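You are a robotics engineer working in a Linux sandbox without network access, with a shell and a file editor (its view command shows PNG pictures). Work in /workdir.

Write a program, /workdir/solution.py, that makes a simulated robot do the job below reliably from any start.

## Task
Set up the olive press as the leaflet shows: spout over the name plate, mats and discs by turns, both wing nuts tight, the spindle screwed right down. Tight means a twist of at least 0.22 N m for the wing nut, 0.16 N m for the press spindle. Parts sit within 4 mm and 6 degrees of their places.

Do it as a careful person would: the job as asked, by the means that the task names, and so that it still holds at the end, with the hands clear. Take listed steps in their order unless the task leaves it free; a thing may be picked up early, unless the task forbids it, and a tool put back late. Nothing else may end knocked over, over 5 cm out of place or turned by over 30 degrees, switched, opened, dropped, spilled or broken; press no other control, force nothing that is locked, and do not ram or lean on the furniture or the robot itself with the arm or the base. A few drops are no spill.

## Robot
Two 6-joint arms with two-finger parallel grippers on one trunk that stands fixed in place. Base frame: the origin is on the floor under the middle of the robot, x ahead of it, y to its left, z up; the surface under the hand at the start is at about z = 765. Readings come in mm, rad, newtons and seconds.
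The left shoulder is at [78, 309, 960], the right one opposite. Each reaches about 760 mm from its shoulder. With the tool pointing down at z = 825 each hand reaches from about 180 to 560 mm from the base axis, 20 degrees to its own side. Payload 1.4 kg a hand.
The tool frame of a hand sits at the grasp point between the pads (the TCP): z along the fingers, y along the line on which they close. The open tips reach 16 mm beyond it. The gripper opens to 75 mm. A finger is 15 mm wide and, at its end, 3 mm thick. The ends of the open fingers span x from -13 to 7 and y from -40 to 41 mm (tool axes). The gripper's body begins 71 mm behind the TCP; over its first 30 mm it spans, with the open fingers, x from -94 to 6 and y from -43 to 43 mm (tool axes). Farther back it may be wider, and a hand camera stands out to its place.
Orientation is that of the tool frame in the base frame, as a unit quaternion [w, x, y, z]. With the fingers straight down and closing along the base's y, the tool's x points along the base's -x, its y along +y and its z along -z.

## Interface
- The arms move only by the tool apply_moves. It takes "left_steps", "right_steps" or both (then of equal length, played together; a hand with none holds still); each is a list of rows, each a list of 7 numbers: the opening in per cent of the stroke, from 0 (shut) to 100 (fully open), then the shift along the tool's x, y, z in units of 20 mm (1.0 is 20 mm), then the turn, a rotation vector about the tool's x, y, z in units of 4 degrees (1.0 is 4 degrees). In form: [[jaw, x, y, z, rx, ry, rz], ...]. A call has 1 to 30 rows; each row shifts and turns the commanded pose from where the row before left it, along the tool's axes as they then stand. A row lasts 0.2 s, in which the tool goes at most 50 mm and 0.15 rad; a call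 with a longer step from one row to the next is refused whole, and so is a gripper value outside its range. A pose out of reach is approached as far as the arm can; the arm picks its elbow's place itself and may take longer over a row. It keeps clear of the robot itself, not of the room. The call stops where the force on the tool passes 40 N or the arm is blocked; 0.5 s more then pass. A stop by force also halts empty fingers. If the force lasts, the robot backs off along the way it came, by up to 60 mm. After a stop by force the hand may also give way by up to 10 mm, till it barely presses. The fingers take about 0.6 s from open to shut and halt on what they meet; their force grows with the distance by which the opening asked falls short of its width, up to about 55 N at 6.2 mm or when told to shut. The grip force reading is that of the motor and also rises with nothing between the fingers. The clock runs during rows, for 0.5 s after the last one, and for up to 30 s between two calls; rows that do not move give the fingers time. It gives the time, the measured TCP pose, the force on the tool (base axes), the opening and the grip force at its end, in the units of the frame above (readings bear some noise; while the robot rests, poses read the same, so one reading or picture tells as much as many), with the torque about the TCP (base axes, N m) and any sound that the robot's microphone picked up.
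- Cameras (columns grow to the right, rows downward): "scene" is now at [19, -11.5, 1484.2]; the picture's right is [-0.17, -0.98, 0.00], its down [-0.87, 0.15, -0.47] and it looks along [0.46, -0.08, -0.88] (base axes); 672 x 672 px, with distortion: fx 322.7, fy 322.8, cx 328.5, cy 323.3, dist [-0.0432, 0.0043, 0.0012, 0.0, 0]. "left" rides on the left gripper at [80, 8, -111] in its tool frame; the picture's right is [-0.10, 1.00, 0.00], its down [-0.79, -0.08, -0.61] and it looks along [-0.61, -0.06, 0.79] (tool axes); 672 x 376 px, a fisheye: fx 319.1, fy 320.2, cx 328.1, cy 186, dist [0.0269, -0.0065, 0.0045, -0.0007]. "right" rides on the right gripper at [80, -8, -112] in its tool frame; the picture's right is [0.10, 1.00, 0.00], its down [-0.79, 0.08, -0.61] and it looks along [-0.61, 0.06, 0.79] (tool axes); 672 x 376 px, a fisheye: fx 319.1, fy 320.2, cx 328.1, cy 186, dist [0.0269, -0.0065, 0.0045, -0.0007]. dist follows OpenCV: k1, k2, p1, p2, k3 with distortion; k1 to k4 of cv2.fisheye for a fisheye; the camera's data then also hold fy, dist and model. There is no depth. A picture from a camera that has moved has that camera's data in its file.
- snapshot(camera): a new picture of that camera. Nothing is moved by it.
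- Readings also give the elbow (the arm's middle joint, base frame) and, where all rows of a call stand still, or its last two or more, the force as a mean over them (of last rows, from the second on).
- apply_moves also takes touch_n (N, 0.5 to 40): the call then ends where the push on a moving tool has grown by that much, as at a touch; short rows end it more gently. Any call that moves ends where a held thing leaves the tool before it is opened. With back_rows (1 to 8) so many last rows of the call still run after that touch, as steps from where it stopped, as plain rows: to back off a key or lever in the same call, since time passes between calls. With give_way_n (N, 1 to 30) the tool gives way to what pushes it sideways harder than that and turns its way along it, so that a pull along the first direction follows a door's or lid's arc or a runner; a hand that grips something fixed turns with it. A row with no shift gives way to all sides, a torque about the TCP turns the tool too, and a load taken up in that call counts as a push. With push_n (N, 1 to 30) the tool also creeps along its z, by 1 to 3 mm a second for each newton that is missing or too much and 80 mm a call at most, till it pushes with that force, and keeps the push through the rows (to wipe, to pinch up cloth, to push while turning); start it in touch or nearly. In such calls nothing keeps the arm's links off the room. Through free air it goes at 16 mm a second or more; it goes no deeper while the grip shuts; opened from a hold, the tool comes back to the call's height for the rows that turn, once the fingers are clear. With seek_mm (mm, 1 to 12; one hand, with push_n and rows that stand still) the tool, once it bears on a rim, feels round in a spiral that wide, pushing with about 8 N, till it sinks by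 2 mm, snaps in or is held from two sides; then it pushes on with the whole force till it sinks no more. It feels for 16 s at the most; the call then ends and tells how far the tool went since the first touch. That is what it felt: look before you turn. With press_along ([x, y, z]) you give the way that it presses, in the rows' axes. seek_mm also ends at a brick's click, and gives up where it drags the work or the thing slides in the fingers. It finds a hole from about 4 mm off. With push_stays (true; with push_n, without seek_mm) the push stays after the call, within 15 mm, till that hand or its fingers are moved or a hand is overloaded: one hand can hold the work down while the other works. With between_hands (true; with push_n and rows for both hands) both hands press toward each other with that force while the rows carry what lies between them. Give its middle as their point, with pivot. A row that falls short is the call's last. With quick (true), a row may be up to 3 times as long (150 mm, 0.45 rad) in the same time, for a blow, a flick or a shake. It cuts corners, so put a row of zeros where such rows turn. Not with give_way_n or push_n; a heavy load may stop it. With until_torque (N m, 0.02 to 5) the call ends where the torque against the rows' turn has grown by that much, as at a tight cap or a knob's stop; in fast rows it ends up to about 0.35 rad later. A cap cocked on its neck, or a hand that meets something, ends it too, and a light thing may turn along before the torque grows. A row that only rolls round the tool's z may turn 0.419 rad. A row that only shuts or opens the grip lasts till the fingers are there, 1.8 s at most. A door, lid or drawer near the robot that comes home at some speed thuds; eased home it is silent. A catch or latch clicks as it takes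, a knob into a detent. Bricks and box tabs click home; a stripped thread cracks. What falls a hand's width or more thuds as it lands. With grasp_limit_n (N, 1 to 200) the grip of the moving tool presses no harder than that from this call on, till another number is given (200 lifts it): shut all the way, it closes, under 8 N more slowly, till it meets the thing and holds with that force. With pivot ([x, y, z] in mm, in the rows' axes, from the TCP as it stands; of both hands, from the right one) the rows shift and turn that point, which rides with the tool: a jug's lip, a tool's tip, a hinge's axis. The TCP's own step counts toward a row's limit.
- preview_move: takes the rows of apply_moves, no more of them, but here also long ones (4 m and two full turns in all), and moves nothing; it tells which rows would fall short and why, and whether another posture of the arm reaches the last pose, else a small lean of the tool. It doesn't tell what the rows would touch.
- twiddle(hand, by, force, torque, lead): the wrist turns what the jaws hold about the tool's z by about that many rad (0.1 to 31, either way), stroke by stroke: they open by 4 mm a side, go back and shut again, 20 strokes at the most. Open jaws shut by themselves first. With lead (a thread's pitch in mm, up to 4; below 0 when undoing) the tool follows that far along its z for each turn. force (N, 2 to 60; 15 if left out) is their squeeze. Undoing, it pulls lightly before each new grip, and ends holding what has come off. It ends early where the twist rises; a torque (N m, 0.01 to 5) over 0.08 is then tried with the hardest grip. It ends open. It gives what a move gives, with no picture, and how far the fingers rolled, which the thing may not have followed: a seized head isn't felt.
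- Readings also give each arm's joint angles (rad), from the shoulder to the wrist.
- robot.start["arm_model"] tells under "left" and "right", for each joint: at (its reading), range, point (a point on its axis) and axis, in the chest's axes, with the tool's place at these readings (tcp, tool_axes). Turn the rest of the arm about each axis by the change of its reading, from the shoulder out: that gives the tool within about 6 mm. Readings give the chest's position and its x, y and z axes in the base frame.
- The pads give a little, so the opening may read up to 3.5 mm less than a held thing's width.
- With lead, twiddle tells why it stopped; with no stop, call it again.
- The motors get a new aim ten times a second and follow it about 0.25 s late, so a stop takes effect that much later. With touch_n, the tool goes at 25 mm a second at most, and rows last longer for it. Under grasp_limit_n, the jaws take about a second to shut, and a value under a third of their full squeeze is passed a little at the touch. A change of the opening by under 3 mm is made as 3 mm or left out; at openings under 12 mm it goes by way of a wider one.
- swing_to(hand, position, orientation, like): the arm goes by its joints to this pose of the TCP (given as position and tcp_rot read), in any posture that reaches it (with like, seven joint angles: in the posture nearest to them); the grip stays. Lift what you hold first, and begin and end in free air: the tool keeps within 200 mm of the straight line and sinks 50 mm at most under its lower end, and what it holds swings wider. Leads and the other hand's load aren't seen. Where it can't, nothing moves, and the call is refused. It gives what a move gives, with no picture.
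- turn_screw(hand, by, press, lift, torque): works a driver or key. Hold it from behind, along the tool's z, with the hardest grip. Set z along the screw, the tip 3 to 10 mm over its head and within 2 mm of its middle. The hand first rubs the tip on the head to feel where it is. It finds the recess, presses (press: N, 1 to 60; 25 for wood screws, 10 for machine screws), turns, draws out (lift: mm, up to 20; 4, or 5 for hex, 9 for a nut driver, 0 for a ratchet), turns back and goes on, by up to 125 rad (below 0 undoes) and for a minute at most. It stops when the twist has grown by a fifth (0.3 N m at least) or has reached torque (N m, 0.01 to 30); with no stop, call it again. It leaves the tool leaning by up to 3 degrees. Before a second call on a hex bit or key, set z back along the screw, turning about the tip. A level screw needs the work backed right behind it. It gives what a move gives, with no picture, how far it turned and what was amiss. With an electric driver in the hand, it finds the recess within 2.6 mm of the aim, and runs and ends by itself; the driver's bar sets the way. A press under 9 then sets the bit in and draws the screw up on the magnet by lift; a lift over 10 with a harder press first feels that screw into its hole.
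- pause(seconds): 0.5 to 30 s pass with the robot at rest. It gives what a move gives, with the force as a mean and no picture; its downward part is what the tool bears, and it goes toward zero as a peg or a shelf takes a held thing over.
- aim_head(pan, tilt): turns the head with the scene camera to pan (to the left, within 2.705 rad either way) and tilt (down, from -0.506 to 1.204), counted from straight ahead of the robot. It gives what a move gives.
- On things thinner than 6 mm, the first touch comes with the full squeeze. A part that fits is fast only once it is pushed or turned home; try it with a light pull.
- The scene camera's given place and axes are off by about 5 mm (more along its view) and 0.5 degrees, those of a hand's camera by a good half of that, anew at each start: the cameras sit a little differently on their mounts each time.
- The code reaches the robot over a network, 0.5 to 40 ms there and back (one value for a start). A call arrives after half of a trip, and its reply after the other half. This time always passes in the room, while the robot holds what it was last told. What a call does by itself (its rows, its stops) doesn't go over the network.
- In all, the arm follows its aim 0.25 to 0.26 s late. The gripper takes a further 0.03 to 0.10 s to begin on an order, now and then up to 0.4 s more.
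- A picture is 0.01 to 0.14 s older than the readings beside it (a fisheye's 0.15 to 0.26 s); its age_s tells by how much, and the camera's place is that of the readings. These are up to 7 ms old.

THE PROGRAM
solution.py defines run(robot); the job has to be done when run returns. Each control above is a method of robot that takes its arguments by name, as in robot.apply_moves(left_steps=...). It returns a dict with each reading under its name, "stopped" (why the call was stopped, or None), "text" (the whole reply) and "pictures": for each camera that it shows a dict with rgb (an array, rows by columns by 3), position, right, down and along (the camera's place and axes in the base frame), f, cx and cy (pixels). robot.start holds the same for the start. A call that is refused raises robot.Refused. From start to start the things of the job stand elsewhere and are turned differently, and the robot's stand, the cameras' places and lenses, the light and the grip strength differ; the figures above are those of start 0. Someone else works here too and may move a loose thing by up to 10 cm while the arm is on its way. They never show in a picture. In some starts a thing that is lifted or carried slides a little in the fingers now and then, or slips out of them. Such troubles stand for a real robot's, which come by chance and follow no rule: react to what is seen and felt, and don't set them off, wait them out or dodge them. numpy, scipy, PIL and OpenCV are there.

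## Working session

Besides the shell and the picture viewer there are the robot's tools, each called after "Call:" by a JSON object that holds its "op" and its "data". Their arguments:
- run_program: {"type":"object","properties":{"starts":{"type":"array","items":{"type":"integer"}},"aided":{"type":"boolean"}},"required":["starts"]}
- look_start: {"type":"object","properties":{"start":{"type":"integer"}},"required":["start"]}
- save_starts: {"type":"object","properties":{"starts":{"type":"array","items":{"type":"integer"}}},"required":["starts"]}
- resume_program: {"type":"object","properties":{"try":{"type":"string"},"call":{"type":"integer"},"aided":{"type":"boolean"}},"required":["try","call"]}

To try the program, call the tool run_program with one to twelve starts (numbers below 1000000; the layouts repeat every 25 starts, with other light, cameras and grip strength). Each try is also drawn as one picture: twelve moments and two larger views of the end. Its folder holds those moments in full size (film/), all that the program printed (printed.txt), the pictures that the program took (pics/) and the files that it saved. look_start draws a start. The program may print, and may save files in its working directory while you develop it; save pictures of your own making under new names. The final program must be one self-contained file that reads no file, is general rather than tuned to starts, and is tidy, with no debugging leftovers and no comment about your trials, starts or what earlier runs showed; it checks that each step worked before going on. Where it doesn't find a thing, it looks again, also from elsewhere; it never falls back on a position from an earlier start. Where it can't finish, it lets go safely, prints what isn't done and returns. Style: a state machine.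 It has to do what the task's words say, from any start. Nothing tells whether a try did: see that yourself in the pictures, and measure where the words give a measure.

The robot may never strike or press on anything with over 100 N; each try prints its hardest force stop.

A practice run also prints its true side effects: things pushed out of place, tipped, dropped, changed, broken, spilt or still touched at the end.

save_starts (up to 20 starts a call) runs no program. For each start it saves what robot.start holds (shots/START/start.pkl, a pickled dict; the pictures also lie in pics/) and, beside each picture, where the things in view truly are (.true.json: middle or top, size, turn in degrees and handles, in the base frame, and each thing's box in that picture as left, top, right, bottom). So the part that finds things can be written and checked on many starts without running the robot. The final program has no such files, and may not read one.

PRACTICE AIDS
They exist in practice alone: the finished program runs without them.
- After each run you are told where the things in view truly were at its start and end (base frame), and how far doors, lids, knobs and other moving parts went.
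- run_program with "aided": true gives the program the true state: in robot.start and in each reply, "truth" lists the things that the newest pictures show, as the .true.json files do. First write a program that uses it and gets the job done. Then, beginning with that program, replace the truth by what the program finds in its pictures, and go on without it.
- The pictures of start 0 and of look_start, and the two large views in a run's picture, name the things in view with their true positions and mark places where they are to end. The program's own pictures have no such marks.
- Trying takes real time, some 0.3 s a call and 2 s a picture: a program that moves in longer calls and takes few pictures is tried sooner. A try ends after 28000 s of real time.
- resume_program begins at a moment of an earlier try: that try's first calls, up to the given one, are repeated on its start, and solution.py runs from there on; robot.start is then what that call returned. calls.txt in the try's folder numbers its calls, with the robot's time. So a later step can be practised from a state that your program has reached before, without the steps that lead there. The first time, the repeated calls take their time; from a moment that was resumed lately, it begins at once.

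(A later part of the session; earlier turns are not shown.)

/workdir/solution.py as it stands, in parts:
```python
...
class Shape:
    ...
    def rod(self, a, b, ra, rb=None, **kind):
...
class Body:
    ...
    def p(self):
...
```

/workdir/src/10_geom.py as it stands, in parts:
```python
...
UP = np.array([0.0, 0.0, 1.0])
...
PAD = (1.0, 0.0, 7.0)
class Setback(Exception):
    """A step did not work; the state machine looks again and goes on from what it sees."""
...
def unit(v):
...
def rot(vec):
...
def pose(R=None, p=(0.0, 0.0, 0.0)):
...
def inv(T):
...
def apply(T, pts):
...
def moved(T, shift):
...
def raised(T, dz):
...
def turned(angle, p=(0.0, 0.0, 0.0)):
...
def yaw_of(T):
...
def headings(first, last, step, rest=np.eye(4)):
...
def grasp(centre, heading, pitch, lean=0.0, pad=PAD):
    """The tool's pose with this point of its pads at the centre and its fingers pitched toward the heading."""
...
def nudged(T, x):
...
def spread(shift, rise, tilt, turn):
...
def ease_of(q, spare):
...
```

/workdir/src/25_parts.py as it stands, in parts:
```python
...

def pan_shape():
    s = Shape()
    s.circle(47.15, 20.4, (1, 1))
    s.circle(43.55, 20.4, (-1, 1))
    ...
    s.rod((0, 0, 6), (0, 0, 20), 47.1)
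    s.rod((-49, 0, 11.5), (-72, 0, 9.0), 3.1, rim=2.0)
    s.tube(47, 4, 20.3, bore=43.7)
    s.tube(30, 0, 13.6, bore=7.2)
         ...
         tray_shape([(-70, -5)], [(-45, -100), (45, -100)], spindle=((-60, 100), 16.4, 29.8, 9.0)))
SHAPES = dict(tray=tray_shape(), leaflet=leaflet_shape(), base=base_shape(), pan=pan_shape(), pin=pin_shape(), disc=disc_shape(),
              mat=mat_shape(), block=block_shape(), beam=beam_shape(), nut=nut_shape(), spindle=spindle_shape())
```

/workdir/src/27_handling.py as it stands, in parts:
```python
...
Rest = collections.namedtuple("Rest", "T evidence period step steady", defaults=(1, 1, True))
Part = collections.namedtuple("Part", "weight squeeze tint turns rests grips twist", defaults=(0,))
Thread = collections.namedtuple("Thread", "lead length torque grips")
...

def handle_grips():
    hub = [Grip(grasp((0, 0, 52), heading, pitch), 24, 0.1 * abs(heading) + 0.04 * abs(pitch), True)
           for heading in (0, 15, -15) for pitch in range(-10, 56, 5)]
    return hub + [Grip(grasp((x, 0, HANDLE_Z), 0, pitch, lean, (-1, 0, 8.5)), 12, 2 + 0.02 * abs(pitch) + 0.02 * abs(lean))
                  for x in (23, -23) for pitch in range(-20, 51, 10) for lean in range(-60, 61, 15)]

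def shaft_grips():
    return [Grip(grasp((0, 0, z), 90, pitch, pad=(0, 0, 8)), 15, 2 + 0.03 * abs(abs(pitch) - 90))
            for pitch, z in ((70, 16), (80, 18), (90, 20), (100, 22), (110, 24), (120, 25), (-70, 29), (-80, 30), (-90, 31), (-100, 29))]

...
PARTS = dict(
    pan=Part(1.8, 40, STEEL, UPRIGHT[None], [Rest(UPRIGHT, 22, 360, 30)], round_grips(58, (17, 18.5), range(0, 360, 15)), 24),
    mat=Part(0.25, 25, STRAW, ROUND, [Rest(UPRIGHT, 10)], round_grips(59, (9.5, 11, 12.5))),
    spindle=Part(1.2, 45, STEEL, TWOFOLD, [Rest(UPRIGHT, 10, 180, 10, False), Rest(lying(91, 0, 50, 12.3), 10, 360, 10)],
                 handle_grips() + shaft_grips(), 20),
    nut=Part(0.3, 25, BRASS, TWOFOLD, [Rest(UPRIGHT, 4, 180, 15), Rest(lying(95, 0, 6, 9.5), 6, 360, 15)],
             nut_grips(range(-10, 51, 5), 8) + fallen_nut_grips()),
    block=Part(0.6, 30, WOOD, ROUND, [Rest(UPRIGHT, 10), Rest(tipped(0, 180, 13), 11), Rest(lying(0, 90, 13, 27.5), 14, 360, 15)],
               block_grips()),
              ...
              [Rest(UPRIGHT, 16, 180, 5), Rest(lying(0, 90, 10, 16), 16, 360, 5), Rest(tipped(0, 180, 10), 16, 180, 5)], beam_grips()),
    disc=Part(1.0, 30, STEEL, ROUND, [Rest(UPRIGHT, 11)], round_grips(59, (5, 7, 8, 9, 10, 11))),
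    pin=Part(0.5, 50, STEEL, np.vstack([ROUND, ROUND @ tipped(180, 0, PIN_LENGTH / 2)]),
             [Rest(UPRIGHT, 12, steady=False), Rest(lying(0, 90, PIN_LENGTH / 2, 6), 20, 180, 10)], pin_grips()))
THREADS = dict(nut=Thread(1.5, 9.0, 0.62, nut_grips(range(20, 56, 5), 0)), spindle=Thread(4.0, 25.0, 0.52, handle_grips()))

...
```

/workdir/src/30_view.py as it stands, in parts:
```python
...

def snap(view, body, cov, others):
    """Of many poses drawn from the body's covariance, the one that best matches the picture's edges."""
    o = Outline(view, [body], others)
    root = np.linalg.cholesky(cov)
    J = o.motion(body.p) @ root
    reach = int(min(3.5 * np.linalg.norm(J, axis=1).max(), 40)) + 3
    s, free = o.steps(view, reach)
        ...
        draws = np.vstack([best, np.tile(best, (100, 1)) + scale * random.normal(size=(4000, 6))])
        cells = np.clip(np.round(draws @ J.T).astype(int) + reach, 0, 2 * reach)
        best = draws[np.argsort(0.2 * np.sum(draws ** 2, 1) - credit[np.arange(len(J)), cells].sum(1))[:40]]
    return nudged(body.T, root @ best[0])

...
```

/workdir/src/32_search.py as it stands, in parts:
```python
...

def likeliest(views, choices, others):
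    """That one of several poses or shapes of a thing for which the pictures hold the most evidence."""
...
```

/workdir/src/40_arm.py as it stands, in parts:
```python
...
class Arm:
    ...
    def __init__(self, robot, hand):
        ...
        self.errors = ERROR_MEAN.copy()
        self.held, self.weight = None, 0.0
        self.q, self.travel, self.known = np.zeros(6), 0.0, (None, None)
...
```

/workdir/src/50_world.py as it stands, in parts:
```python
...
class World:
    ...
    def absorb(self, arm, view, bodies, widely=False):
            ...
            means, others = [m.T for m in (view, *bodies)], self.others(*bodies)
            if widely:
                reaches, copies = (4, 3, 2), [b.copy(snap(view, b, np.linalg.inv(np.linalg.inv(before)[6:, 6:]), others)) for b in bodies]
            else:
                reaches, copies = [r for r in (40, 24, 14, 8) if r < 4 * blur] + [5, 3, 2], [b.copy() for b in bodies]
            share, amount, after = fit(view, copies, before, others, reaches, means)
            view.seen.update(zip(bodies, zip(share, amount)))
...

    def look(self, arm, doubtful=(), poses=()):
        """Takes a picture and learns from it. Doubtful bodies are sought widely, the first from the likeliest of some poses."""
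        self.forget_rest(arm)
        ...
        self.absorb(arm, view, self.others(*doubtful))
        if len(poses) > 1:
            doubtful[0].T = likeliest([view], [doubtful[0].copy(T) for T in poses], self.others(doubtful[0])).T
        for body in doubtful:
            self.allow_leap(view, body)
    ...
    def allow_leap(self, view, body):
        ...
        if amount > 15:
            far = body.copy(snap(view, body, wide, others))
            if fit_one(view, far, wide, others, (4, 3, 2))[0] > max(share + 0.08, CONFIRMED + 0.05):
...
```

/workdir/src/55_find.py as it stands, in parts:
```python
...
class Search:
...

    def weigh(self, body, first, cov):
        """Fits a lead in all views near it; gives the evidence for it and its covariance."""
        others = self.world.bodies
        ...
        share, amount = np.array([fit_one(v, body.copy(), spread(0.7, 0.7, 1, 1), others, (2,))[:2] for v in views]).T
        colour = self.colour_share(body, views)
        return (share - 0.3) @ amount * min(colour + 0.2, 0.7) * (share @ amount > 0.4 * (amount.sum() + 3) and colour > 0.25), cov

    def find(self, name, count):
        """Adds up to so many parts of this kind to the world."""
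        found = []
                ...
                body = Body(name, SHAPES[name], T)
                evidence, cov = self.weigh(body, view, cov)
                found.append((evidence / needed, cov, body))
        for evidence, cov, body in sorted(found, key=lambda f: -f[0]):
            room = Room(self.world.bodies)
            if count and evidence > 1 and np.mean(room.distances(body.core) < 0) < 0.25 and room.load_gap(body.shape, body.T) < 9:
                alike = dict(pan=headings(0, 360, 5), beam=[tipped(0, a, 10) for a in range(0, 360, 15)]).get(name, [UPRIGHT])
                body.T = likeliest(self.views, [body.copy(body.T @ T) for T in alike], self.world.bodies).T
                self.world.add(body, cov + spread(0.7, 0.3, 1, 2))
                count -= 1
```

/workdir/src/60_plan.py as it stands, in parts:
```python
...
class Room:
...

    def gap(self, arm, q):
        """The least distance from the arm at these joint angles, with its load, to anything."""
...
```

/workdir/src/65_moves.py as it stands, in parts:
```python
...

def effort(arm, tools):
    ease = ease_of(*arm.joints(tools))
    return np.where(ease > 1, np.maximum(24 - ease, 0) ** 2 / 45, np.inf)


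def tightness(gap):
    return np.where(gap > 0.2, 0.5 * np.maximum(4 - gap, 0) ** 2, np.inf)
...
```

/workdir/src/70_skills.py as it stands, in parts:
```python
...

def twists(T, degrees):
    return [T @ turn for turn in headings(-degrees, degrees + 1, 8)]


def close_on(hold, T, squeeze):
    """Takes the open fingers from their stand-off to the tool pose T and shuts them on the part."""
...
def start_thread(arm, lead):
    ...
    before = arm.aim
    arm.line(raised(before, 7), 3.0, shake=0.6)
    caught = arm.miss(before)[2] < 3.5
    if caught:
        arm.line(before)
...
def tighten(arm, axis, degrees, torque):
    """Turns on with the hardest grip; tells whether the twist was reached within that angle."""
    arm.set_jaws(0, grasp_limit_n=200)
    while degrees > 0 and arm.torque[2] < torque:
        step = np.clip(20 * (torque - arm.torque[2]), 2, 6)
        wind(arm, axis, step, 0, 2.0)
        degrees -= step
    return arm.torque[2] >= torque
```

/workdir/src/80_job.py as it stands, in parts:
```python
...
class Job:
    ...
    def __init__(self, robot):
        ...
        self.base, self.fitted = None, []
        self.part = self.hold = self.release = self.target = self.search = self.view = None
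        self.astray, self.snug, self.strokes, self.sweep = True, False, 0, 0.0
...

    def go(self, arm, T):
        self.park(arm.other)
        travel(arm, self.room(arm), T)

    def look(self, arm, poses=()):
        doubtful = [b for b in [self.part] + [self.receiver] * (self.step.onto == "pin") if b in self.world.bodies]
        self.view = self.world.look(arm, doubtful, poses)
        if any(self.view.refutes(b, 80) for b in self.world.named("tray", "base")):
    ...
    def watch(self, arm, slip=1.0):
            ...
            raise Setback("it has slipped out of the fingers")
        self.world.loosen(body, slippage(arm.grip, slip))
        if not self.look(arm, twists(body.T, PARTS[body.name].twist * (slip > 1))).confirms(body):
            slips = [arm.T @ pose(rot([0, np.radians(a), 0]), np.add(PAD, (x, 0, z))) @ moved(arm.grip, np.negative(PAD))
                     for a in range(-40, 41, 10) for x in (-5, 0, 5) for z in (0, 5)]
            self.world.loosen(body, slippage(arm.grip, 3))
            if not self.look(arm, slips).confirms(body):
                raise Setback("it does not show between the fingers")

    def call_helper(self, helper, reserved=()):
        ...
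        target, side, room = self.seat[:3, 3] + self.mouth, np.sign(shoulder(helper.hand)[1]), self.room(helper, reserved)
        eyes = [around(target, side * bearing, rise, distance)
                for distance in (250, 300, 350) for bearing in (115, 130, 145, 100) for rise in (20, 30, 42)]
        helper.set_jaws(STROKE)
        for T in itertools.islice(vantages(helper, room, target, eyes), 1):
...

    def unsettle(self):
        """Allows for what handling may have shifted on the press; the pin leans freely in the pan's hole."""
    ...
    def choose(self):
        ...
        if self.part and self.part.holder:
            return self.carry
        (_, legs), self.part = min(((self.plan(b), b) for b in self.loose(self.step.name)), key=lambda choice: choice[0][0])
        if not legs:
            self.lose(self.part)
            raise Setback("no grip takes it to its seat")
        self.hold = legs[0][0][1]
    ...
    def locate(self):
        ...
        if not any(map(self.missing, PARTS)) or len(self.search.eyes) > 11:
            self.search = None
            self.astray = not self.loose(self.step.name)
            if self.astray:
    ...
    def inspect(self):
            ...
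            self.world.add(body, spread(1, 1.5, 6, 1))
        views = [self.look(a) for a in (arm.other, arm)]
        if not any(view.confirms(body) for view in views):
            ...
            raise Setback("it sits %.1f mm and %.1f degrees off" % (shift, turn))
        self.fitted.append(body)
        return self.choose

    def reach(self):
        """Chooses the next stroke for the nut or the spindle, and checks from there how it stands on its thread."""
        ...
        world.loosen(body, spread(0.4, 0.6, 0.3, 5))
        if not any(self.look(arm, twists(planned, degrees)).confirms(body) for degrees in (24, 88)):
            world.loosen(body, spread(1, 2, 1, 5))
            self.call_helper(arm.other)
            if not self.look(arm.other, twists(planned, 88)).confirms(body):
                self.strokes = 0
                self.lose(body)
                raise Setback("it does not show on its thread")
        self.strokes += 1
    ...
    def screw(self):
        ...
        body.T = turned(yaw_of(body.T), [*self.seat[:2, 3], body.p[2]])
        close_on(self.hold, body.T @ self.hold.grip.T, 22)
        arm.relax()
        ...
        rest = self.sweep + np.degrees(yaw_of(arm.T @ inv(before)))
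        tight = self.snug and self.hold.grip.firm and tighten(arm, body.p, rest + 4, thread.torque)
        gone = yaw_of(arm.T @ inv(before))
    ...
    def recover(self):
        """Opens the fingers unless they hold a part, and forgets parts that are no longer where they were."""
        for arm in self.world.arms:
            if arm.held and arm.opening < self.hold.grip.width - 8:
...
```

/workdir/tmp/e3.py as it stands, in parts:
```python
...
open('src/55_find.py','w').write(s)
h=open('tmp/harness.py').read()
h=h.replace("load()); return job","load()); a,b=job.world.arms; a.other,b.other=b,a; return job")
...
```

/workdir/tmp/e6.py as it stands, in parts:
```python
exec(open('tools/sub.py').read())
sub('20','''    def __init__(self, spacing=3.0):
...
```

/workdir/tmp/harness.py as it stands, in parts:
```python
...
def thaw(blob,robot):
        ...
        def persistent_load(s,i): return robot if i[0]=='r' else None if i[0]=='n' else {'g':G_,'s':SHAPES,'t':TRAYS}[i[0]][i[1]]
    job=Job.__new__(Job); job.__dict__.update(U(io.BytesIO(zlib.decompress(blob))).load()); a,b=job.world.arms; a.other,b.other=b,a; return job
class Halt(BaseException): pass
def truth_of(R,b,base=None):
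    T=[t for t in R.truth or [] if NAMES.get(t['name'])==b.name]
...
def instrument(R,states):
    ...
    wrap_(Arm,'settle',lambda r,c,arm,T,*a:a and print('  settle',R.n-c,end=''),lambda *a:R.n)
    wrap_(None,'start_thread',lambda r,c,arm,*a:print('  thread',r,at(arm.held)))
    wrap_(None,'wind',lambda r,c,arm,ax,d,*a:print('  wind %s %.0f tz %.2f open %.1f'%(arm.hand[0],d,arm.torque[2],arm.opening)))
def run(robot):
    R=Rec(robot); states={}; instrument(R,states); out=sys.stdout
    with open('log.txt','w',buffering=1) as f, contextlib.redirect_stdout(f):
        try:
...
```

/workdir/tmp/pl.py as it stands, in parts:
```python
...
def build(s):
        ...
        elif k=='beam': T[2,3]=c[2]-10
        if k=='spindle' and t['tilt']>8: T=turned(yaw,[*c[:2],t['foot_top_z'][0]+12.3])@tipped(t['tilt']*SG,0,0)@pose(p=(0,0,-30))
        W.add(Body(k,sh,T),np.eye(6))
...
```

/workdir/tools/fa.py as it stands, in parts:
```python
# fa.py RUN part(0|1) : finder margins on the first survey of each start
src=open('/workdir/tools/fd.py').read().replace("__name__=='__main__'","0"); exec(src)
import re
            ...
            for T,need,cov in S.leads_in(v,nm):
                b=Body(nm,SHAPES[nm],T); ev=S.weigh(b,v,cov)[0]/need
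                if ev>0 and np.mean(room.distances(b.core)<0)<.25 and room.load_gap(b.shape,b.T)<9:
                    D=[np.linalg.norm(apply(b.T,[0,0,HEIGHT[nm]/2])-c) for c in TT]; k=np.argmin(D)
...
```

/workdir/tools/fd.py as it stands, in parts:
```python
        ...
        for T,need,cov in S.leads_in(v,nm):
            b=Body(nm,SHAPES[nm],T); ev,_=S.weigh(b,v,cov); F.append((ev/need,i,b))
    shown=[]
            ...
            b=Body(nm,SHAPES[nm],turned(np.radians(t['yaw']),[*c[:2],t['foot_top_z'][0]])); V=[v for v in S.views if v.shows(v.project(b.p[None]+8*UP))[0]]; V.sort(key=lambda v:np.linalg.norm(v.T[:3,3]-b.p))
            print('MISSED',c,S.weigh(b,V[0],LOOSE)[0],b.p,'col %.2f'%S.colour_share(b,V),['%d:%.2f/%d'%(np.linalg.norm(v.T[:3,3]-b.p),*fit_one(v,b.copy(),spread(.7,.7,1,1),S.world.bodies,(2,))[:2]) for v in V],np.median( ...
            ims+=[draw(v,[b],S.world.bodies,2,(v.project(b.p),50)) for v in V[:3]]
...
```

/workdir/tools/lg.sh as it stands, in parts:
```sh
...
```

View /workdir/tmp/m.png

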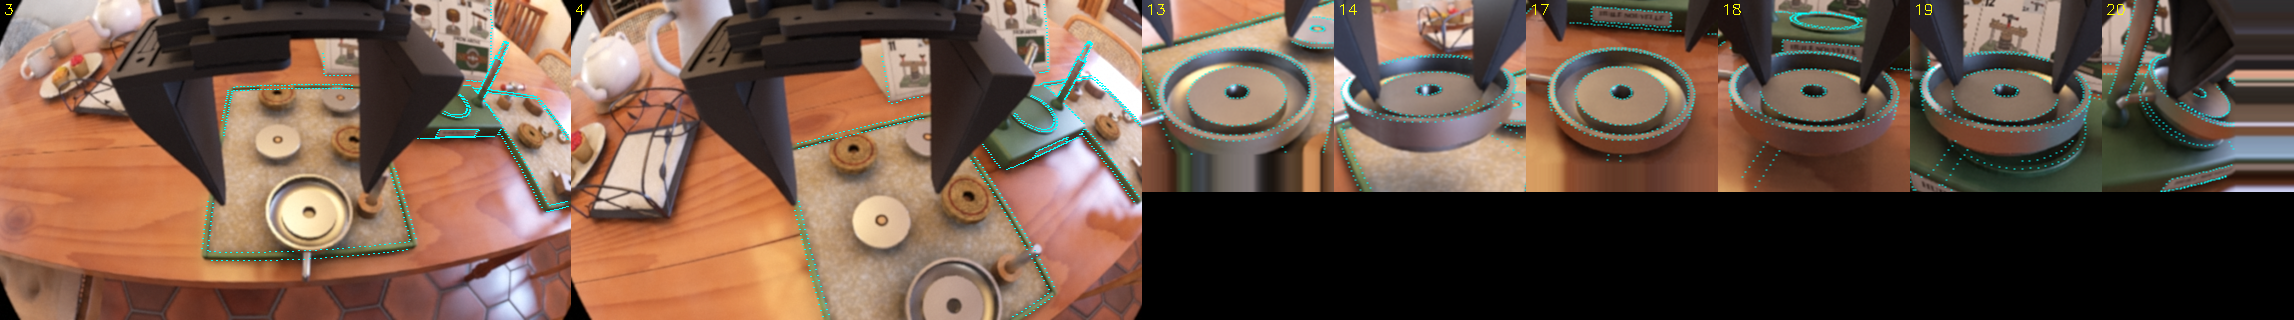

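```bash
cd /workdir && cat > tmp/sp.py <<'E'
exec(open('/workdir/tools/dev.py').read())
def spout_shape():
    s=Shape(2.0); s.rod((-49, 0, 11.5), (-74, 0, 8.8), 3.1, rim=2.0); return s
SP=spout_shape()
def ev(v,pan,others):
    out=[]
    for T in headings(0,360,4):
        b=Body('spout',SP,pan.T@T); sh,am,_=fit_one(v,b,spread(.3,.3,.3,1.5),others,(4,2)); out.append((sh,am,yaw_of(b.T)))
    return np.array(out)
for d in sorted(glob.glob('runs/025*/')):
    L=pickle.load(open(d+'log.pkl','rb')); line=d[-3:-1]; first=[e for e in L if any(k=='pan' for k,_ in e.get('bodies',[]))][0]; n=0
    for i,e in enumerate(L):
        if 'T' not in e: continue
        B=[Body(k,SHAPES[k],T) for k,T in (e['bodies'] if any(k=='pan' for k,_ in e['bodies']) else first['bodies'])]
        pan=[b for b in B if b.name=='pan'][0]; t=[t for t in e['truth'] if t['name']=='oil pan']
        if not t or np.linalg.norm(pan.p-e['T'][:3,3])>400: continue
        v=View(dict(e['pic'],rgb=cv2.imdecode(e['pic']['rgb'],1))); v.T=e['T']; v.free=np.unpackbits(e['free']).reshape(v.free.shape)
        fit_one(v,pan,spread(1.5,1.5,1,.1),[b for b in B if b is not pan],(5,2))
        t0=time.time(); E=ev(v,pan,B); err=np.degrees(wrap(E[:,2]-np.radians(t[0]['yaw']+90))); s=(E[:,0]-.3)*E[:,1]; ok=abs(err)<4; far=abs(err)>12
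        k=np.argmax(np.where(ok,s,-99)); line+=' %d:%.0f/%.0f(%.0f)'%(i,s[k],s[far].max(),err[k]); n+=1
        if n>9: break
    print(line,'%.1fs'%(time.time()-t0),flush=True)
E
python tmp/sp.py
```

```text
50 3:4/0(-1) 4:6/-0(-1) 5:-0/0(-1) 6:4/1(-0) 7:6/6(0) 8:13/16(1) 9:5/1(1) 10:10/1(-1) 11:10/1(-0) 12:-0/-0(-0) 0.2s
53 3:4/1(-0) 4:6/-0(0) 5:-0/1(1) 6:12/2(-1) 7:14/3(-1) 8:2/2(1) 9:3/3(1) 10:1/1(-1) 11:17/2(-1) 12:15/5(-1) 0.4s
54 3:7/2(-0) 4:7/-0(-0) 5:-0/0(0) 6:10/1(-1) 7:13/3(-1) 8:16/2(-1) 9:7/2(-1) 10:7/1(-0) 11:12/1(-2) 12:10/4(0) 0.4s
55 3:2/0(1) 4:8/-0(0) 5:0/1(1) 6:2/1(0) 7:4/8(-3) 8:24/6(0) 9:13/8(-2) 10:14/1(-1) 11:12/2(-0) 12:-0/3(-0) 0.3s
56 3:6/-0(1) 4:8/-0(0) 5:-0/-0(1) 7:9/-1(0) 9:4/1(-0) 10:4/5(-2) 11:20/3(0) 12:3/-0(0) 13:10/-2(0) 14:23/-0(0) 0.3s
61 3:2/1(0) 4:8/-0(-0) 5:-0/1(-0) 7:8/-1(-0) 9:-0/-0(-0) 12:6/-0(-0) 13:8/1(-2) 14:9/0(-1) 15:14/5(1) 16:15/13(2) 0.3s
62 3:9/-1(-1) 4:9/-0(-1) 5:-0/-0(-1) 6:5/0(0) 7:8/3(-0) 8:25/7(-0) 9:16/2(-0) 10:10/1(1) 11:13/1(0) 12:8/4(0) 0.3s
63 3:5/1(0) 4:3/-0(0) 5:2/0(0) 6:0/2(1) 7:11/3(-0) 8:9/4(0) 9:9/3(-1) 10:16/1(-0) 11:1/-0(1) 12:8/3(1) 0.4s
66 3:6/2(-1) 4:-0/2(-2) 5:-0/-0(-2) 7:8/1(-0) 9:-0/2(-1) 11:-0/-0(-1) 13:21/-0(-1) 14:14/2(-2) 15:21/11(1) 16:5/-0(1) 0.3s
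67 3:7/-0(-1) 4:5/-0(1) 5:-0/0(-1) 6:8/1(-1) 7:13/-0(-1) 8:14/3(-1) 9:15/1(-1) 10:16/1(0) 11:11/1(1) 12:9/4(1) 0.3s
69 3:9/-1(0) 4:-0/-0(0) 5:-0/-0(0) 6:4/1(0) 7:8/2(-0) 8:15/12(-0) 9:12/2(-1) 10:13/0(-1) 11:15/3(-0) 12:8/5(-0) 0.3s
71 3:8/-0(-1) 4:-0/-0(-1) 5:-0/1(-1) 6:5/-1(-0) 7:-2/3(1) 8:3/-0(-4) 9:1/-1(-3) 10:2/5(0) 11:15/4(1) 12:17/-1(1) 0.3s
```

```bash
cd /workdir && cp -r src tmp/src_bak1 && cat > tmp/ed.py <<'E'
exec(open('tools/sub.py').read())
# --- twist search
sub('25','''def pan_shape():
    s = Shape()
''','''def spout_shape():
    s = Shape()
    s.rod((-49, 0, 11.5), (-74, 0, 8.8), 3.1, rim=2.0)
    return s


def pan_shape():
    s = spout_shape()
''')
sub('25','''    s.rod((-49, 0, 11.5), (-72, 0, 9.0), 3.1, rim=2.0)
''','')
sub('25','''SHAPES = dict(tray''','''MARKS = dict(pan=spout_shape())
SHAPES = dict(tray''')
s=open('src/32_search.py').read(); s=s[:s.index('def likeliest')]+'''def evidence_for(views, body, others):
    fits = [fit_one(view, body.copy(), spread(1, 1, 1, 2), others, (5, 2)) for view in views
            if np.linalg.norm(body.p - view.T[:3, 3]) < 520]
    return sum((share - 0.27) * amount for share, amount, _ in fits)


def likeliest(views, choices, others):
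    """That one of several poses or shapes of a thing for which the pictures hold the most evidence."""
    return max(choices, key=lambda body: evidence_for(views, body, others))


def retwist(views, body, degrees, others, reluctance=1.0):
    """Turns a part about its axis, by up to so many degrees, if the pictures speak clearly for that."""
    def worth(angle):
        mark = Body(body.name, MARKS.get(body.name, body.shape), body.T @ turned(np.radians(angle)))
        doubt = reluctance * PARTS[body.name].reluctance * min(abs(angle) / 30, 1)
        return evidence_for(views, mark, others + [body] * (body.name in MARKS)) - doubt
    body.T = body.T @ turned(np.radians(max(range(-degrees, degrees + 1, 4), key=worth)))
'''
open('src/32_search.py','w').write(s)
sub('27','grips twist", defaults=(0,))','grips twist reluctance", defaults=(0, 0.0))')
sub('27','range(0, 360, 15)), 24)','range(0, 360, 15)), 180, 7.0)')
sub('27','shaft_grips(), 20)','shaft_grips(), 20, 2.5)')
sub('27','+ fallen_nut_grips()),','+ fallen_nut_grips(), 0, 0.7),')
sub('27','[Rest(UPRIGHT, 10), Rest(tipped(0, 180, 13), 11)','[Rest(UPRIGHT, 7), Rest(tipped(0, 180, 13), 8)')
sub('27','[Rest(UPRIGHT, 11)], round_grips','[Rest(UPRIGHT, 7)], round_grips')
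sub('27','0.62, nut_grips','0.47, nut_grips'); sub('27','Thread(4.0, 25.0, 0.52','Thread(4.6, 25.0, 0.42')
# --- snap
sub('30','''def snap(view, body, cov, others):
    """Of many poses drawn from the body's covariance, the one that best matches the picture's edges."""
    o = Outline(view, [body], others)
    root = np.linalg.cholesky(cov)
    J = o.motion(body.p) @ root
''','''def snap(view, o, centre, cov):
    """Of many shifts and turns about a centre, drawn from a covariance, the one that best lays an outline on the picture."""
    root = np.linalg.cholesky(cov)
    J = o.motion(centre) @ root
''')
sub('30','''        cells = np.clip(np.round(draws @ J.T).astype(int) + reach, 0, 2 * reach)
        best = draws[np.argsort(0.2 * np.sum(draws ** 2, 1) - credit[np.arange(len(J)), cells].sum(1))[:40]]
    return nudged(body.T, root @ best[0])''','''        cells = np.clip(np.float32(draws) @ np.float32(J.T) + (reach + 0.5), 0, 2 * reach).astype(np.int32)
        cells += np.arange(len(J), dtype=np.int32) * (2 * reach + 1)
        best = draws[np.argsort(0.2 * np.sum(draws ** 2, 1) - np.float32(credit).take(cells).sum(1))[:40]]
    return root @ best[0]''')
sub('50','''            if widely:
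                reaches, copies = (4, 3, 2), [b.copy(snap(view, b, np.linalg.inv(np.linalg.inv(before)[6:, 6:]), others)) for b in bodies]
            else:
                reaches, copies = [r for r in (40, 24, 14, 8) if r < 4 * blur] + [5, 3, 2], [b.copy() for b in bodies]
''','''            outline, copies, reaches = Outline(view, bodies, others), [b.copy() for b in bodies], [4, 3, 2]
            if widely:
                copies[0].shift(snap(view, outline, bodies[0].p, np.linalg.inv(np.linalg.inv(before)[6:, 6:])))
            elif blur < 6:
                view.T = nudged(view.T, -snap(view, outline, view.T[:3, 3], before[:6, :6] + spread(1.5, 1.5, 0.3, 0.3)))
            else:
                reaches = [r for r in (40, 24, 14, 8) if r < 4 * blur] + [5, 3, 2]
''')
sub('50','''    def look(self, arm, doubtful=(), poses=()):
        """Takes a picture and learns from it. Doubtful bodies are sought widely, the first from the likeliest of some poses."""''','''    def look(self, arm, doubtful=(), twist=0):
        """Takes a picture and learns from it. Doubtful bodies are sought widely; the first may be twisted by so many degrees."""''')
sub('50','''        if len(poses) > 1:
            doubtful[0].T = likeliest([view], [doubtful[0].copy(T) for T in poses], self.others(doubtful[0])).T
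''','''        if twist:
            retwist([view], doubtful[0], twist, self.others(doubtful[0]))
''')
sub('50','''far = body.copy(snap(view, body, wide, others))''','''far = body.copy(nudged(body.T, snap(view, Outline(view, [body], others), body.p, wide)))''')
E
python tmp/ed.py; W=150 tools/lg.sh 025_start63 84 125
```

```text
 [36]r mat 0.50/131 d0.2/0.6 [512 -57.6 829.6] y0 t0.2 T [510 -61] z829 y-139 t0 pin 0.70/37 [2.6 0.1]
160 689s PICK disc left w59 o75 p31 h60
 [37]l disc 0.59/80 d0.3/0.1 [434 243.8 784.8] y60 t1 T [433 240] z785 y-89 t0
 closed 57.4 miss [0.5 0.9 0.3]
 [38]l disc 0.62/66 d1.1/0.1 [433.5 243.5 807.8] y60 t1.1 T [433 241] z808 y-89 t0
168 707s CARRY disc 
170 715s FIT disc left w59 o75 p30 h-49
 [39]l disc 0.70/66 d2.9/0.8 [513.3 -55.5 887.7] y-50 t0.5 T [508 -61] z886 y161 t1 pin 0.45/18 [2.7 3.5] LOW base 0.18/155leaflet 0.22/61mat 0.18/135
Setback with the disc: the base or a tray is not where it was.
172 720s RECOVER disc 
172 720s SURVEY disc 
 [41]r disc 0.00/0 d0.1/0 [249.7 465.9 980.7] y0 t30.2 T [252 462] z957 y-145 t31
 [42]r disc 0.00/0 d0.0/0 [249.7 466 980.7] y0 t30.2 T [252 462] z957 y-145 t31
 [43]l disc 0.71/66 d1.9/0.5 [255.6 236.7 929.1] y0 t30.3 T [257 235] z907 y-144 t31
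 [44]l disc 0.66/66 d0.5/0.1 [395.7 278.1 925.3] y-15 t30.2 T [397 275] z904 y-160 t31
186 758s LOCATE disc 
 found nut [440 -313.8 773.7] y148 t6.1
 found nut [372.7 -328.8 773.2] y144 t2.8
 found block [549.8 -320.3 772.8] y0 t0.2
 found beam [293.9 -350.8 778.6] y3 t0.4
 [45]r disc 0.00/0 d0.1/0 [248.9 467.3 977.6] y0 t30.5 T [250 464] z954 y-145 t31 pin 0.55/20 [3.8 -0.1]
189 822s LOCATE disc 
 found spindle [559.4 -222.9 771.8] y23 t2.3
 [46]r disc 0.00/0 d0.3/0 [248.8 467.1 977.6] y0 t30.5 T [250 464] z954 y-145 t31
191 838s LOCATE disc 
 [47]r disc 0.00/0 d0.0/0 [248.7 467.1 977.6] y0 t30.5 T [250 464] z954 y-145 t31 pin 0.44/23 [4.4 0.3]
193 842s LOCATE disc 
 [48]r disc 0.00/0 d0.0/0 [248.4 467.4 977.6] y0 t30.5 T [250 464] z954 y-145 t31
195 848s LOCATE disc 
 [49]r disc 0.00/0 d0.1/0 [248.9 467 977.6] y0 t30.5 T [250 464] z954 y-145 t31 pin 0.39/24 [2.8 0.7]
197 855s LOCATE disc 
 [50]r disc 0.00/0 d0.2/0 [248.7 466.9 977.6] y0 t30.5 T [250 464] z954 y-145 t31
199 861s LOCATE disc 
 [51]r disc 0.00/0 d0.2/0 [248.4 467.4 977.6] y0 t30.5 T [250 464] z954 y-145 t31 pin 0.60/18 [2.3 0.3]
201 869s LOCATE disc 
 [52]r disc 0.00/0 d0.2/0 [248.9 466.9 977.6] y0 t30.5 T [250 464] z954 y-145 t31
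203 876s LOCATE disc 
203 877s CARRY disc 
206 891s FIT disc left w59 o75 p31 h-50
 [53]l disc 0.70/66 d1.5/0.6 [512.9 -56.7 887.9] y-50 t0.5 T [508 -62] z887 y162 t0 pin 0.53/21 [1 5.2] LOW base 0.16/154leaflet 0.22/60mat 0.21/136
Setback with the disc: the base or a tray is not where it was.
208 896s RECOVER disc 
```

```bash
cd /workdir && cat > tmp/sn.py <<'E'
exec(open('/workdir/tools/dev.py').read())
rng=np.random.default_rng(1)
for d in sorted(glob.glob('runs/025*/')):
    L=pickle.load(open(d+'log.pkl','rb')); line=d[-3:-1]; n=0; tt=0
    for i in ([39,53] if '63' in d else [])+list(range(12,len(L),7)):
        e=L[i]
        if 'T' not in e: continue
        B=[Body(k,SHAPES[k],T) for k,T in e['bodies']]
        for b in B:
            if b.name=='tray': b.shape=TRAYS[int(b.p[1]<0)]
        O=[b for b in B if np.linalg.norm(b.p-e['tool'][:3,3])<70 and b.name in PARTS]; B=[b for b in B if b not in O]
        v=View(dict(e['pic'],rgb=cv2.imdecode(e['pic']['rgb'],1))); v.free=np.unpackbits(e['free']).reshape(v.free.shape); res=[]
        T0=nudged(e['T'],rng.normal(size=6)*[1,1,1,.2,.2,.2]/U6*(i not in(39,53)))
        v.T=T0; o=Outline(v,B,O); B=[b for b,a in zip(B,np.bincount(o.owner,o.weight,len(B))) if a>6]
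        if not B: continue
        C=spread(.9,.9,.2,.2)
        for mode in(0,1):
            v.T=T0; t0=time.time()
            if mode: v.T=nudged(v.T,-snap(v,Outline(v,B,O),v.T[:3,3],C+spread(1.5,1.5,.3,.3))); tt=max(tt,time.time()-t0)
            sh,am,_=fit(v,[b.copy() for b in B],block_diag(C,*[v.doubt(b)+spread(.3,.2,.2,.2) for b in B]),O,[4,3,2] if mode else [8,5,3,2],[T0]+[b.T for b in B]); res.append(sh@am/am.sum())
        n+=1
        if abs(res[0]-res[1])>.02: line+=' %d:%.2f>%.2f'%(i,*res)
    print(line,'n',n,'%.1fs'%tt,flush=True)
E
python tmp/sn.py
```

```text
50 n 13 0.1s
53 n 15 0.1s
54 n 9 0.1s
55 n 25 0.1s
56 n 13 0.1s
61 54:0.48>0.51 n 13 0.2s
62 89:0.20>0.48 n 21 0.2s
63 39:0.52>0.55 n 28 0.2s
66 n 10 0.2s
67 n 19 0.2s
69 n 20 0.2s
71 n 20 0.1s
```

```bash
cd /workdir && cat > tmp/ed.py <<'E'
exec(open('tools/sub.py').read())
sub('70','''def twists(T, degrees):
    return [T @ turn for turn in headings(-degrees, degrees + 1, 8)]


''','')
sub('70','''    arm.line(raised(before, 7), 3.0, shake=0.6)
    caught = arm.miss(before)[2] < 3.5
''','''    arm.line(raised(before, 13), 3.0, shake=1.0)
    caught = arm.miss(before)[2] < 5.5
''')
sub('70','''    while degrees > 0 and arm.torque[2] < torque:
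        step = np.clip(20 * (torque - arm.torque[2]), 2, 6)
        wind(arm, axis, step, 0, 2.0)
        degrees -= step
    return arm.torque[2] >= torque
''','''    shut = arm.opening
    while arm.torque[2] < (0.75 * torque if arm.opening > shut + 1 else torque):
        if degrees < 1:
            return False
        step = min(np.clip(20 * (torque - arm.torque[2]), 2, 6), degrees)
        wind(arm, axis, step, 0, 2.0)
        degrees -= step
    return True
''')
sub('70','''tells whether the twist was reached within that angle."""''','''tells whether, within that angle, the twist was reached or began to pry the jaws open."""''')
# finder
sub('55','''        """Fits a lead in all views near it; gives the evidence for it and its covariance."""''','''        """Fits a lead in all views near it; gives its merit, over 1 if it is sure, and its covariance."""''')
sub('55','def weigh(self, body, first, cov):','def weigh(self, body, first, needed, cov):')
sub('55','''        colour = self.colour_share(body, views)
        return (share - 0.3) @ amount * min(colour + 0.2, 0.7) * (share @ amount > 0.4 * (amount.sum() + 3) and colour > 0.25), cov

    def find(self, name, count):''','''        colour = self.colour_share(body, views)
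        evidence = (share - 0.3) @ amount * min(colour + 0.2, 0.7) * (colour > 0.25)
        return min(evidence / needed, max(10 * share @ amount / (amount.sum() + 3) - 3, 0) ** 4), cov

    def find(self, name, count, least=1.0):''')
sub('55','''                evidence, cov = self.weigh(body, view, cov)
                found.append((evidence / needed, cov, body))
        for evidence, cov, body in sorted(found, key=lambda f: -f[0]):
            room = Room(self.world.bodies)
            if count and evidence > 1 and np.mean(room.distances(body.core) < 0) < 0.25 and room.load_gap(body.shape, body.T) < 9:
                alike = dict(pan=headings(0, 360, 5), beam=[tipped(0, a, 10) for a in range(0, 360, 15)]).get(name, [UPRIGHT])
                body.T = likeliest(self.views, [body.copy(body.T @ T) for T in alike], self.world.bodies).T
''','''                found.append((*self.weigh(body, view, needed, cov), body))
        for merit, cov, body in sorted(found, key=lambda f: -f[0]):
            others = self.world.bodies
            if count and merit > least and Room(others).bears(body):
                if name == "pan":
                    retwist(self.views, body, 180, others, reluctance=0.0)
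                if name == "beam":
                    body.T = likeliest(self.views, [body.copy(body.T @ tipped(0, a, 10)) for a in range(0, 360, 15)], others).T
''')
sub('60','''    def gap(self, arm, q):''','''    def bears(self, body):
        """Whether a body may rest as it lies: not inside anything, but on something."""
        beads, radii = apply(body.T, body.shape.beads[:, :3]), body.shape.beads[:, 3]
        gap, lowered = self.distances(beads, radii), self.distances(beads - 5 * UP, radii)
        return np.mean(self.distances(body.core) < 0) < 0.25 and np.any((gap < 9) & (lowered < np.maximum(gap - 4, 0)))

    def gap(self, arm, q):''')
# mishaps
sub('40','self.held, self.weight = None, 0.0','self.held, self.weight, self.mishaps = None, 0.0, []')
sub('65','''def effort(arm, tools):
    ease = ease_of(*arm.joints(tools))
    return np.where(ease > 1, np.maximum(24 - ease, 0) ** 2 / 45, np.inf)
''','''def effort(arm, tools):
    """The cost of tool poses near the arm's limits or like those at which something went wrong."""
    ease = ease_of(*arm.joints(tools))
    wariness = sum(6 * np.exp(-np.sum((tools - T) ** 2 @ [12, 12, 12, 70.0 ** -2], -1)) for T in arm.mishaps)
    return np.where(ease > 1, np.maximum(24 - ease, 0) ** 2 / 45 + wariness, np.inf)
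''')
sub('80','self.target = self.search = self.view = None','self.target = self.search = self.view = self.errand = None')
sub('80','''    def go(self, arm, T):
        self.park(arm.other)
        travel(arm, self.room(arm), T)

    def look(self, arm, poses=()):''','''    def go(self, arm, T):
        self.errand = arm, T
        self.park(arm.other)
        travel(arm, self.room(arm), T)

    def look(self, arm, twist=0):''')
sub('80','self.world.look(arm, doubtful, poses)','self.world.look(arm, doubtful, twist)')
sub('80','''        self.world.loosen(body, slippage(arm.grip, slip))
        if not self.look(arm, twists(body.T, PARTS[body.name].twist * (slip > 1))).confirms(body):
            slips = [arm.T @ pose(rot([0, np.radians(a), 0]), np.add(PAD, (x, 0, z))) @ moved(arm.grip, np.negative(PAD))
                     for a in range(-40, 41, 10) for x in (-5, 0, 5) for z in (0, 5)]
            self.world.loosen(body, slippage(arm.grip, 3))
            if not self.look(arm, slips).confirms(body):
                raise Setback("it does not show between the fingers")
''','''        for size in (slip, 4.0):
            self.world.loosen(body, slippage(arm.grip, size))
            if not self.look(arm, PARTS[body.name].twist).refutes(body, 30):
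                break
''')
sub('80','''        eyes = [around(target, side * bearing, rise, distance)
                for distance in (250, 300, 350) for bearing in (115, 130, 145, 100) for rise in (20, 30, 42)]
''','''        sight = unit((target - (helper.other.T @ helper.other.mount)[:3, 3]) * [1, 1, 0])
        eyes = [around(target, side * bearing, rise, distance)
                for distance in (250, 300, 350) for bearing in range(100, 180, 15) for rise in (20, 30, 42)]
        eyes.sort(key=lambda eye: np.linalg.norm(eye - target) + 0.3 * eye[2] + 300 * (unit((eye - target) * [1, 1, 0]) @ sight) ** 2)
''')
sub('80','''    def unsettle(self):''','''    def accept(self, body):
        self.fitted.append(body)
        self.strokes = 0
        for arm in self.world.arms:
            arm.mishaps.clear()

    def unsettle(self):''')
sub('80','''            return self.carry
        (_, legs), self.part''','''            return self.carry
        if not self.loose(self.step.name):
            self.seek()
            return self.locate
        (_, legs), self.part''')
sub('80','''            self.search = None
            self.astray = not''','''            self.search.find(self.step.name, int(not self.loose(self.step.name)), least=0.05)
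            self.search = None
            self.astray = not''')
sub('80','''        views = [self.look(a) for a in (arm.other, arm)]''','''        views = [self.look(a, PARTS[body.name].twist) for a in (arm.other, arm)]''')
sub('80','''        self.fitted.append(body)
        return self.choose

    def reach''','''        self.accept(body)
        return self.choose

    def reach''')
sub('80','self.look(arm, twists(planned, degrees))','self.look(arm, degrees)')
sub('80','self.look(arm.other, twists(planned, 88))','self.look(arm.other, 88)')
sub('80','''        close_on(self.hold, body.T @ self.hold.grip.T, 22)''','''        self.park(arm.other)
        close_on(self.hold, body.T @ self.hold.grip.T, 22)''')
sub('80','rest + 4, thread.torque','rest, thread.torque')
sub('80','''            self.strokes = 0
            self.fitted.append(body)
        return''','''            self.accept(body)
        return''')
sub('tmp/harness.py','a.other,b.other=b,a; return job','a.other,b.other=b,a\n    for x in(a,b): x.__dict__.setdefault("mishaps",[])\n    job.__dict__.setdefault("errand",None); return job')
sub('80','''        """Opens the fingers unless they hold a part, and forgets parts that are no longer where they were."""
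''','''        """Opens the fingers unless they hold a part, and notes where things keep going wrong."""
        if self.errand and self.setbacks[len(self.fitted)] > 1:
            self.errand[0].mishaps.append(self.errand[1])
''')
sub('tools/fa.py','ev=S.weigh(b,v,cov)[0]/need','ev=S.weigh(b,v,need,cov)[0]'); sub('tools/fa.py','np.mean(room.distances(b.core)<0)<.25 and room.load_gap(b.shape,b.T)<9','room.bears(b)')
sub('tools/fd.py','ev,_=S.weigh(b,v,cov); F.append((ev/need,i,b))','ev,_=S.weigh(b,v,need,cov); F.append((ev,i,b))'); sub('tools/fd.py','V[0],LOOSE)','V[0],10,LOOSE)')
E
python tmp/ed.py; cat > tools/st.py <<'E'
# state(RUN, call[, name]) -> Job, offline
exec(open('/workdir/tools/dev.py').read())
import io,zlib
class FakeRobot:
    class Refused(Exception): pass
def state(run,call,name=None):
    d=sorted(glob.glob('/workdir/runs/*%s*/'%run))[-1]; S=pickle.load(open(d+'states.pkl','rb')); k=min((k for k in S if not name or k[1]==name),key=lambda k:abs(k[0]-call))
    class U(pickle.Unpickler):
        def persistent_load(s,i): return FakeRobot if i[0]=='r' else None if i[0]=='n' else {'g':globals(),'s':SHAPES,'t':TRAYS}[i[0]][i[1]]
    job=Job.__new__(Job); job.__dict__.update(U(io.BytesIO(zlib.decompress(S[k]))).load()); a,b=job.world.arms; a.other,b.other=b,a
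    for x in(a,b): x.__dict__.setdefault('mishaps',[])
    job.key=k; return job
def desc(b,h):
    if h is None: return 'held  '
    T=b.body.T@h.turn@h.grip.T; z=T[:3,2]; return '%s w%d p%d h%d'%(h.arm.hand[0],h.grip.width,np.degrees(np.arccos(-z[2])),np.degrees(np.arctan2(z[1],z[0])))
E
(OMP_NUM_THREADS=1 python tools/fa.py 025 0 > tmp/o0 2>&1; OMP_NUM_THREADS=1 python tools/fa.py 025 1 > tmp/o1 2>&1 ) > /dev/null 2>&1 &
OMP_NUM_THREADS=1 python tmp/pl.py 0,4,6,14,17,20,21,22 spindle; python - <<'E'
import sys; sys.path.insert(0,'/workdir/tools')
from truths import things
for s in range(25):
    for t in things(s):
        if t['name']=='press spindle': print(s,t['centre'],t['foot_top_z'],t['yaw'],t['tilt'])
E
```

```text
0 |spindle inf 
4 |spindle 38 r w15 p20 h85>p21 h130 ; r w15 p10 h130>p80 h39
6 |spindle inf 
14 |spindle 36 r w15 p21 h36>p21 h130 ; r w15 p10 h130>p80 h39
17 |spindle inf 
20 |spindle 37 r w15 p12 h35>p10 h130 ; r w15 p10 h130>p80 h39
21 |spindle inf 
22 |spindle 35 r w15 p22 h10>p21 h130 ; r w15 p10 h130>p80 h39
0 [571.0, -277.0, 786.0] [767.0, 804.0] -128.0 92
1 [531.0, -250.0, 803.0] [773.0, 834.0] -81.0 0
2 [531.0, -250.0, 803.0] [773.0, 834.0] -81.0 0
3 [531.0, -250.0, 803.0] [773.0, 834.0] -81.0 0
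4 [564.0, -261.0, 785.0] [773.0, 797.0] -5.0 90
5 [581.0, -200.0, 803.0] [773.0, 834.0] -81.0 0
6 [577.0, -231.0, 786.0] [767.0, 805.0] -59.0 92
7 [531.0, -250.0, 803.0] [773.0, 834.0] -81.0 0
8 [531.0, -250.0, 803.0] [773.0, 834.0] -81.0 0
9 [531.0, -250.0, 803.0] [773.0, 834.0] -81.0 0
10 [531.0, -250.0, 803.0] [773.0, 834.0] -81.0 0
11 [531.0, -250.0, 803.0] [773.0, 834.0] -81.0 0
12 [531.0, -250.0, 803.0] [773.0, 834.0] -81.0 0
13 [557.0, -225.0, 803.0] [773.0, 834.0] 25.0 0
14 [570.0, -215.0, 786.0] [773.0, 798.0] -54.0 91
15 [556.0, -254.0, 803.0] [773.0, 834.0] 45.0 0
16 [581.0, -200.0, 803.0] [773.0, 834.0] -81.0 0
17 [556.0, -231.0, 785.0] [773.0, 797.0] -167.0 90
18 [548.0, -224.0, 803.0] [773.0, 834.0] 127.0 0
19 [531.0, -250.0, 803.0] [773.0, 834.0] -81.0 0
20 [567.0, -201.0, 786.0] [773.0, 799.0] -55.0 92
21 [570.0, -219.0, 786.0] [769.0, 803.0] -64.0 92
22 [575.0, -219.0, 786.0] [773.0, 799.0] -80.0 92
23 [531.0, -250.0, 803.0] [773.0, 834.0] -81.0 0
24 [532.0, -225.0, 803.0] [773.0, 834.0] -28.0 0
```

```bash
cd /workdir && cat > tmp/ed.py <<'E'
exec(open('tools/sub.py').read())
sub('27','''def handle_grips():
    hub =''','''def handle_grips(leans):
    hub =''')
sub('27','for lean in range(-60, 61, 15)]','for lean in leans]')
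sub('27','''    return [Grip(grasp((0, 0, z), 90, pitch, pad=(0, 0, 8)), 15, 2 + 0.03 * abs(abs(pitch) - 90))
            for pitch, z in ((70, 16), (80, 18), (90, 20), (100, 22), (110, 24), (120, 25), (-70, 29), (-80, 30), (-90, 31), (-100, 29))]''','''    return [Grip(grasp((0, 0, z), 90 + aside, pitch, pad=(0, 0, 8)), 15, 2 + 0.03 * abs(abs(pitch) - 90) + 0.03 * abs(aside))
            for pitch, z in ((70, 16), (80, 18), (90, 20), (100, 22), (110, 24), (120, 25), (-70, 29), (-80, 30), (-90, 31), (-100, 29))
            for aside in range(-45, 46, 15)]''')
sub('27','handle_grips() + shaft_grips()','handle_grips(range(-135, 136, 15)) + shaft_grips()')
sub('27','0.42, handle_grips())','0.42, handle_grips(range(-60, 61, 15)))')
E
python tmp/ed.py; export OMP_NUM_THREADS=1; python tmp/pl.py 0,4,6,14,17,20,21,22 spindle;  SG=-1 python tmp/pl.py 0,4,6,14,17,20,21,22 spindle; cat > tmp/t1.py <<'E'
exec(open('tools/st.py').read())
j=state('025_start67',890,'choose'); print(j.key,len(j.fitted)); b=j.world.named('spindle')[0]; print(b.T)
t0=time.time(); c,ch=j.plan(b); print(c,' ; '.join(desc(*l[0])+'>'+desc(*l[1])+str(l[1][0].body.p.round()) for l in ch),time.time()-t0)
E
python tmp/t1.py
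```

```text
0 |spindle inf 
4 |spindle 38 r w15 p20 h85>p21 h90 ; r w15 p10 h90>p80 h39
6 |spindle inf 
14 |spindle 35 r w12 p25 h-16>p75 h50
17 |spindle 38 r w12 p10 h13>p10 h-25 ; r w15 p10 h-109>p80 h39
20 |spindle 37 r w15 p12 h35>p10 h90 ; r w15 p10 h90>p80 h39
21 |spindle inf 
22 |spindle 35 r w15 p22 h10>p21 h-90 ; r w15 p10 h-89>p80 h39
0 |spindle 35 r w12 p30 h55>p30 h21 ; r w15 p10 h110>p80 h39
4 |spindle 36 r w12 p40 h-4>p40 h-21 ; r w15 p10 h-109>p80 h39
6 |spindle 45 r w12 p27 h31>p28 h69 ; r w15 p10 h-109>p80 h39
14 |spindle 32 r w15 p18 h36>p18 h-30 ; r w15 p10 h150>p80 h39
17 |spindle 39 r w12 p19 h13>p20 h62 ; r w15 p10 h150>p80 h39
20 |spindle 36 r w15 p17 h34>p18 h-30 ; r w15 p10 h150>p80 h39
21 |spindle 36 r w15 p17 h25>p18 h-30 ; r w15 p10 h150>p80 h39
22 |spindle 30 r w15 p17 h9>p18 h-30 ; r w15 p10 h150>p80 h39
(883, 'choose') 10
[[  -0.97    0.01   -0.24  563.45]
 [  -0.24   -0.01    0.97 -259.18]
 [   0.01    1.      0.01  783.7 ]
 [   0.      0.      0.      1.  ]]
40.65462094161441 r w12 p19 h16>r w12 p89 h70[ 511. -132.  926.] 1.6032192707061768
```

```bash
cd /workdir && cat > tmp/ed.py <<'E'
exec(open('tools/sub.py').read())
sub('tmp/pl.py',"t['foot_top_z'][0]+12.3]","c[2]]")
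s=open('tmp/harness.py').read().replace('<12','<len(STEPS)'); open('tmp/harness.py','w').write(s)
sub('tmp/harness.py',"def run(robot):\n","def run(robot):\n    if 'ONLY' in G_: G_['STEPS']=tuple(STEPS[i] for i in ONLY)\n")
sub('tmp/harness.py',"print('  thread',r,at(arm.held)))","(print('  thread',r,at(arm.held)),G_.get('HALT') and halt()))")
sub('tmp/harness.py',"def truth_of","def halt(): raise Halt\ndef truth_of")
E
python tmp/ed.py; export OMP_NUM_THREADS=1; python tmp/pl.py 0,6,21 spindle; sleep 240; cat tmp/o0 tmp/o1
```

```text
0 |spindle 32 r w12 p17 h-37>p75 h70
6 |spindle 30 r w12 p16 h30>p75 h40
21 |spindle 32 r w15 p22 h26>p21 h130 ; r w15 p10 h130>p80 h39
50  5  spindle 1.8 F0.7[515, -235, 793]  beam 4.1 F0.6[271, 356, 793]  disc 1.9 F0.0  pin 4.9 F0.9[444, -90, 791]
54  5  spindle 2.6 F1.8[554, -332, 796]  disc 0.0 F0.0  pin 5.0 F1.1[442, -84, 793]
56  6  spindle 2.7 F1.8[515, -270, 792]  block 1.2 F0.0  disc 0.0 F0.1  pin 3.9 F1.5[447, -101, 792]
62  5  block 5.0 F0.7[418, -231, 805]  disc 0.0 F0.4
66  6  mat 0.6 F0.0  block 6.7 F2.8[574, 273, 798]  beam 3.8 F1.2[319, 379, 796]  pin 3.8 F1.4[486, -68, 794]
53  5  beam 1.6 F0.0  disc 1.8 F0.0  pin 4.9 F1.2[446, -112, 796]
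55  5  disc 1.2 F0.2  pin 6.7 F1.3[481, -54, 790]
61  6  block 1.3 F0.2  beam 4.0 F1.0[258, -198, 787]  disc 1.6 F0.0  pin 6.0 F1.2[447, -114, 790]
63  5  spindle 1.7 F0.4  beam 3.4 F0.9[452, -522, 790]  disc 1.1 F0.0  pin 7.0 F1.0[446, -110, 796]
67  5  spindle 1.2 F0.8[533, -153, 782]  block 1.9 F0.5  beam 4.9 F1.0[432, -522, 782]  disc 1.5 F0.3
71  5  spindle 1.7 F1.3[507, -251, 790]  disc 1.3 F0.0  pin 3.4 F1.0[445, -89, 789]
```

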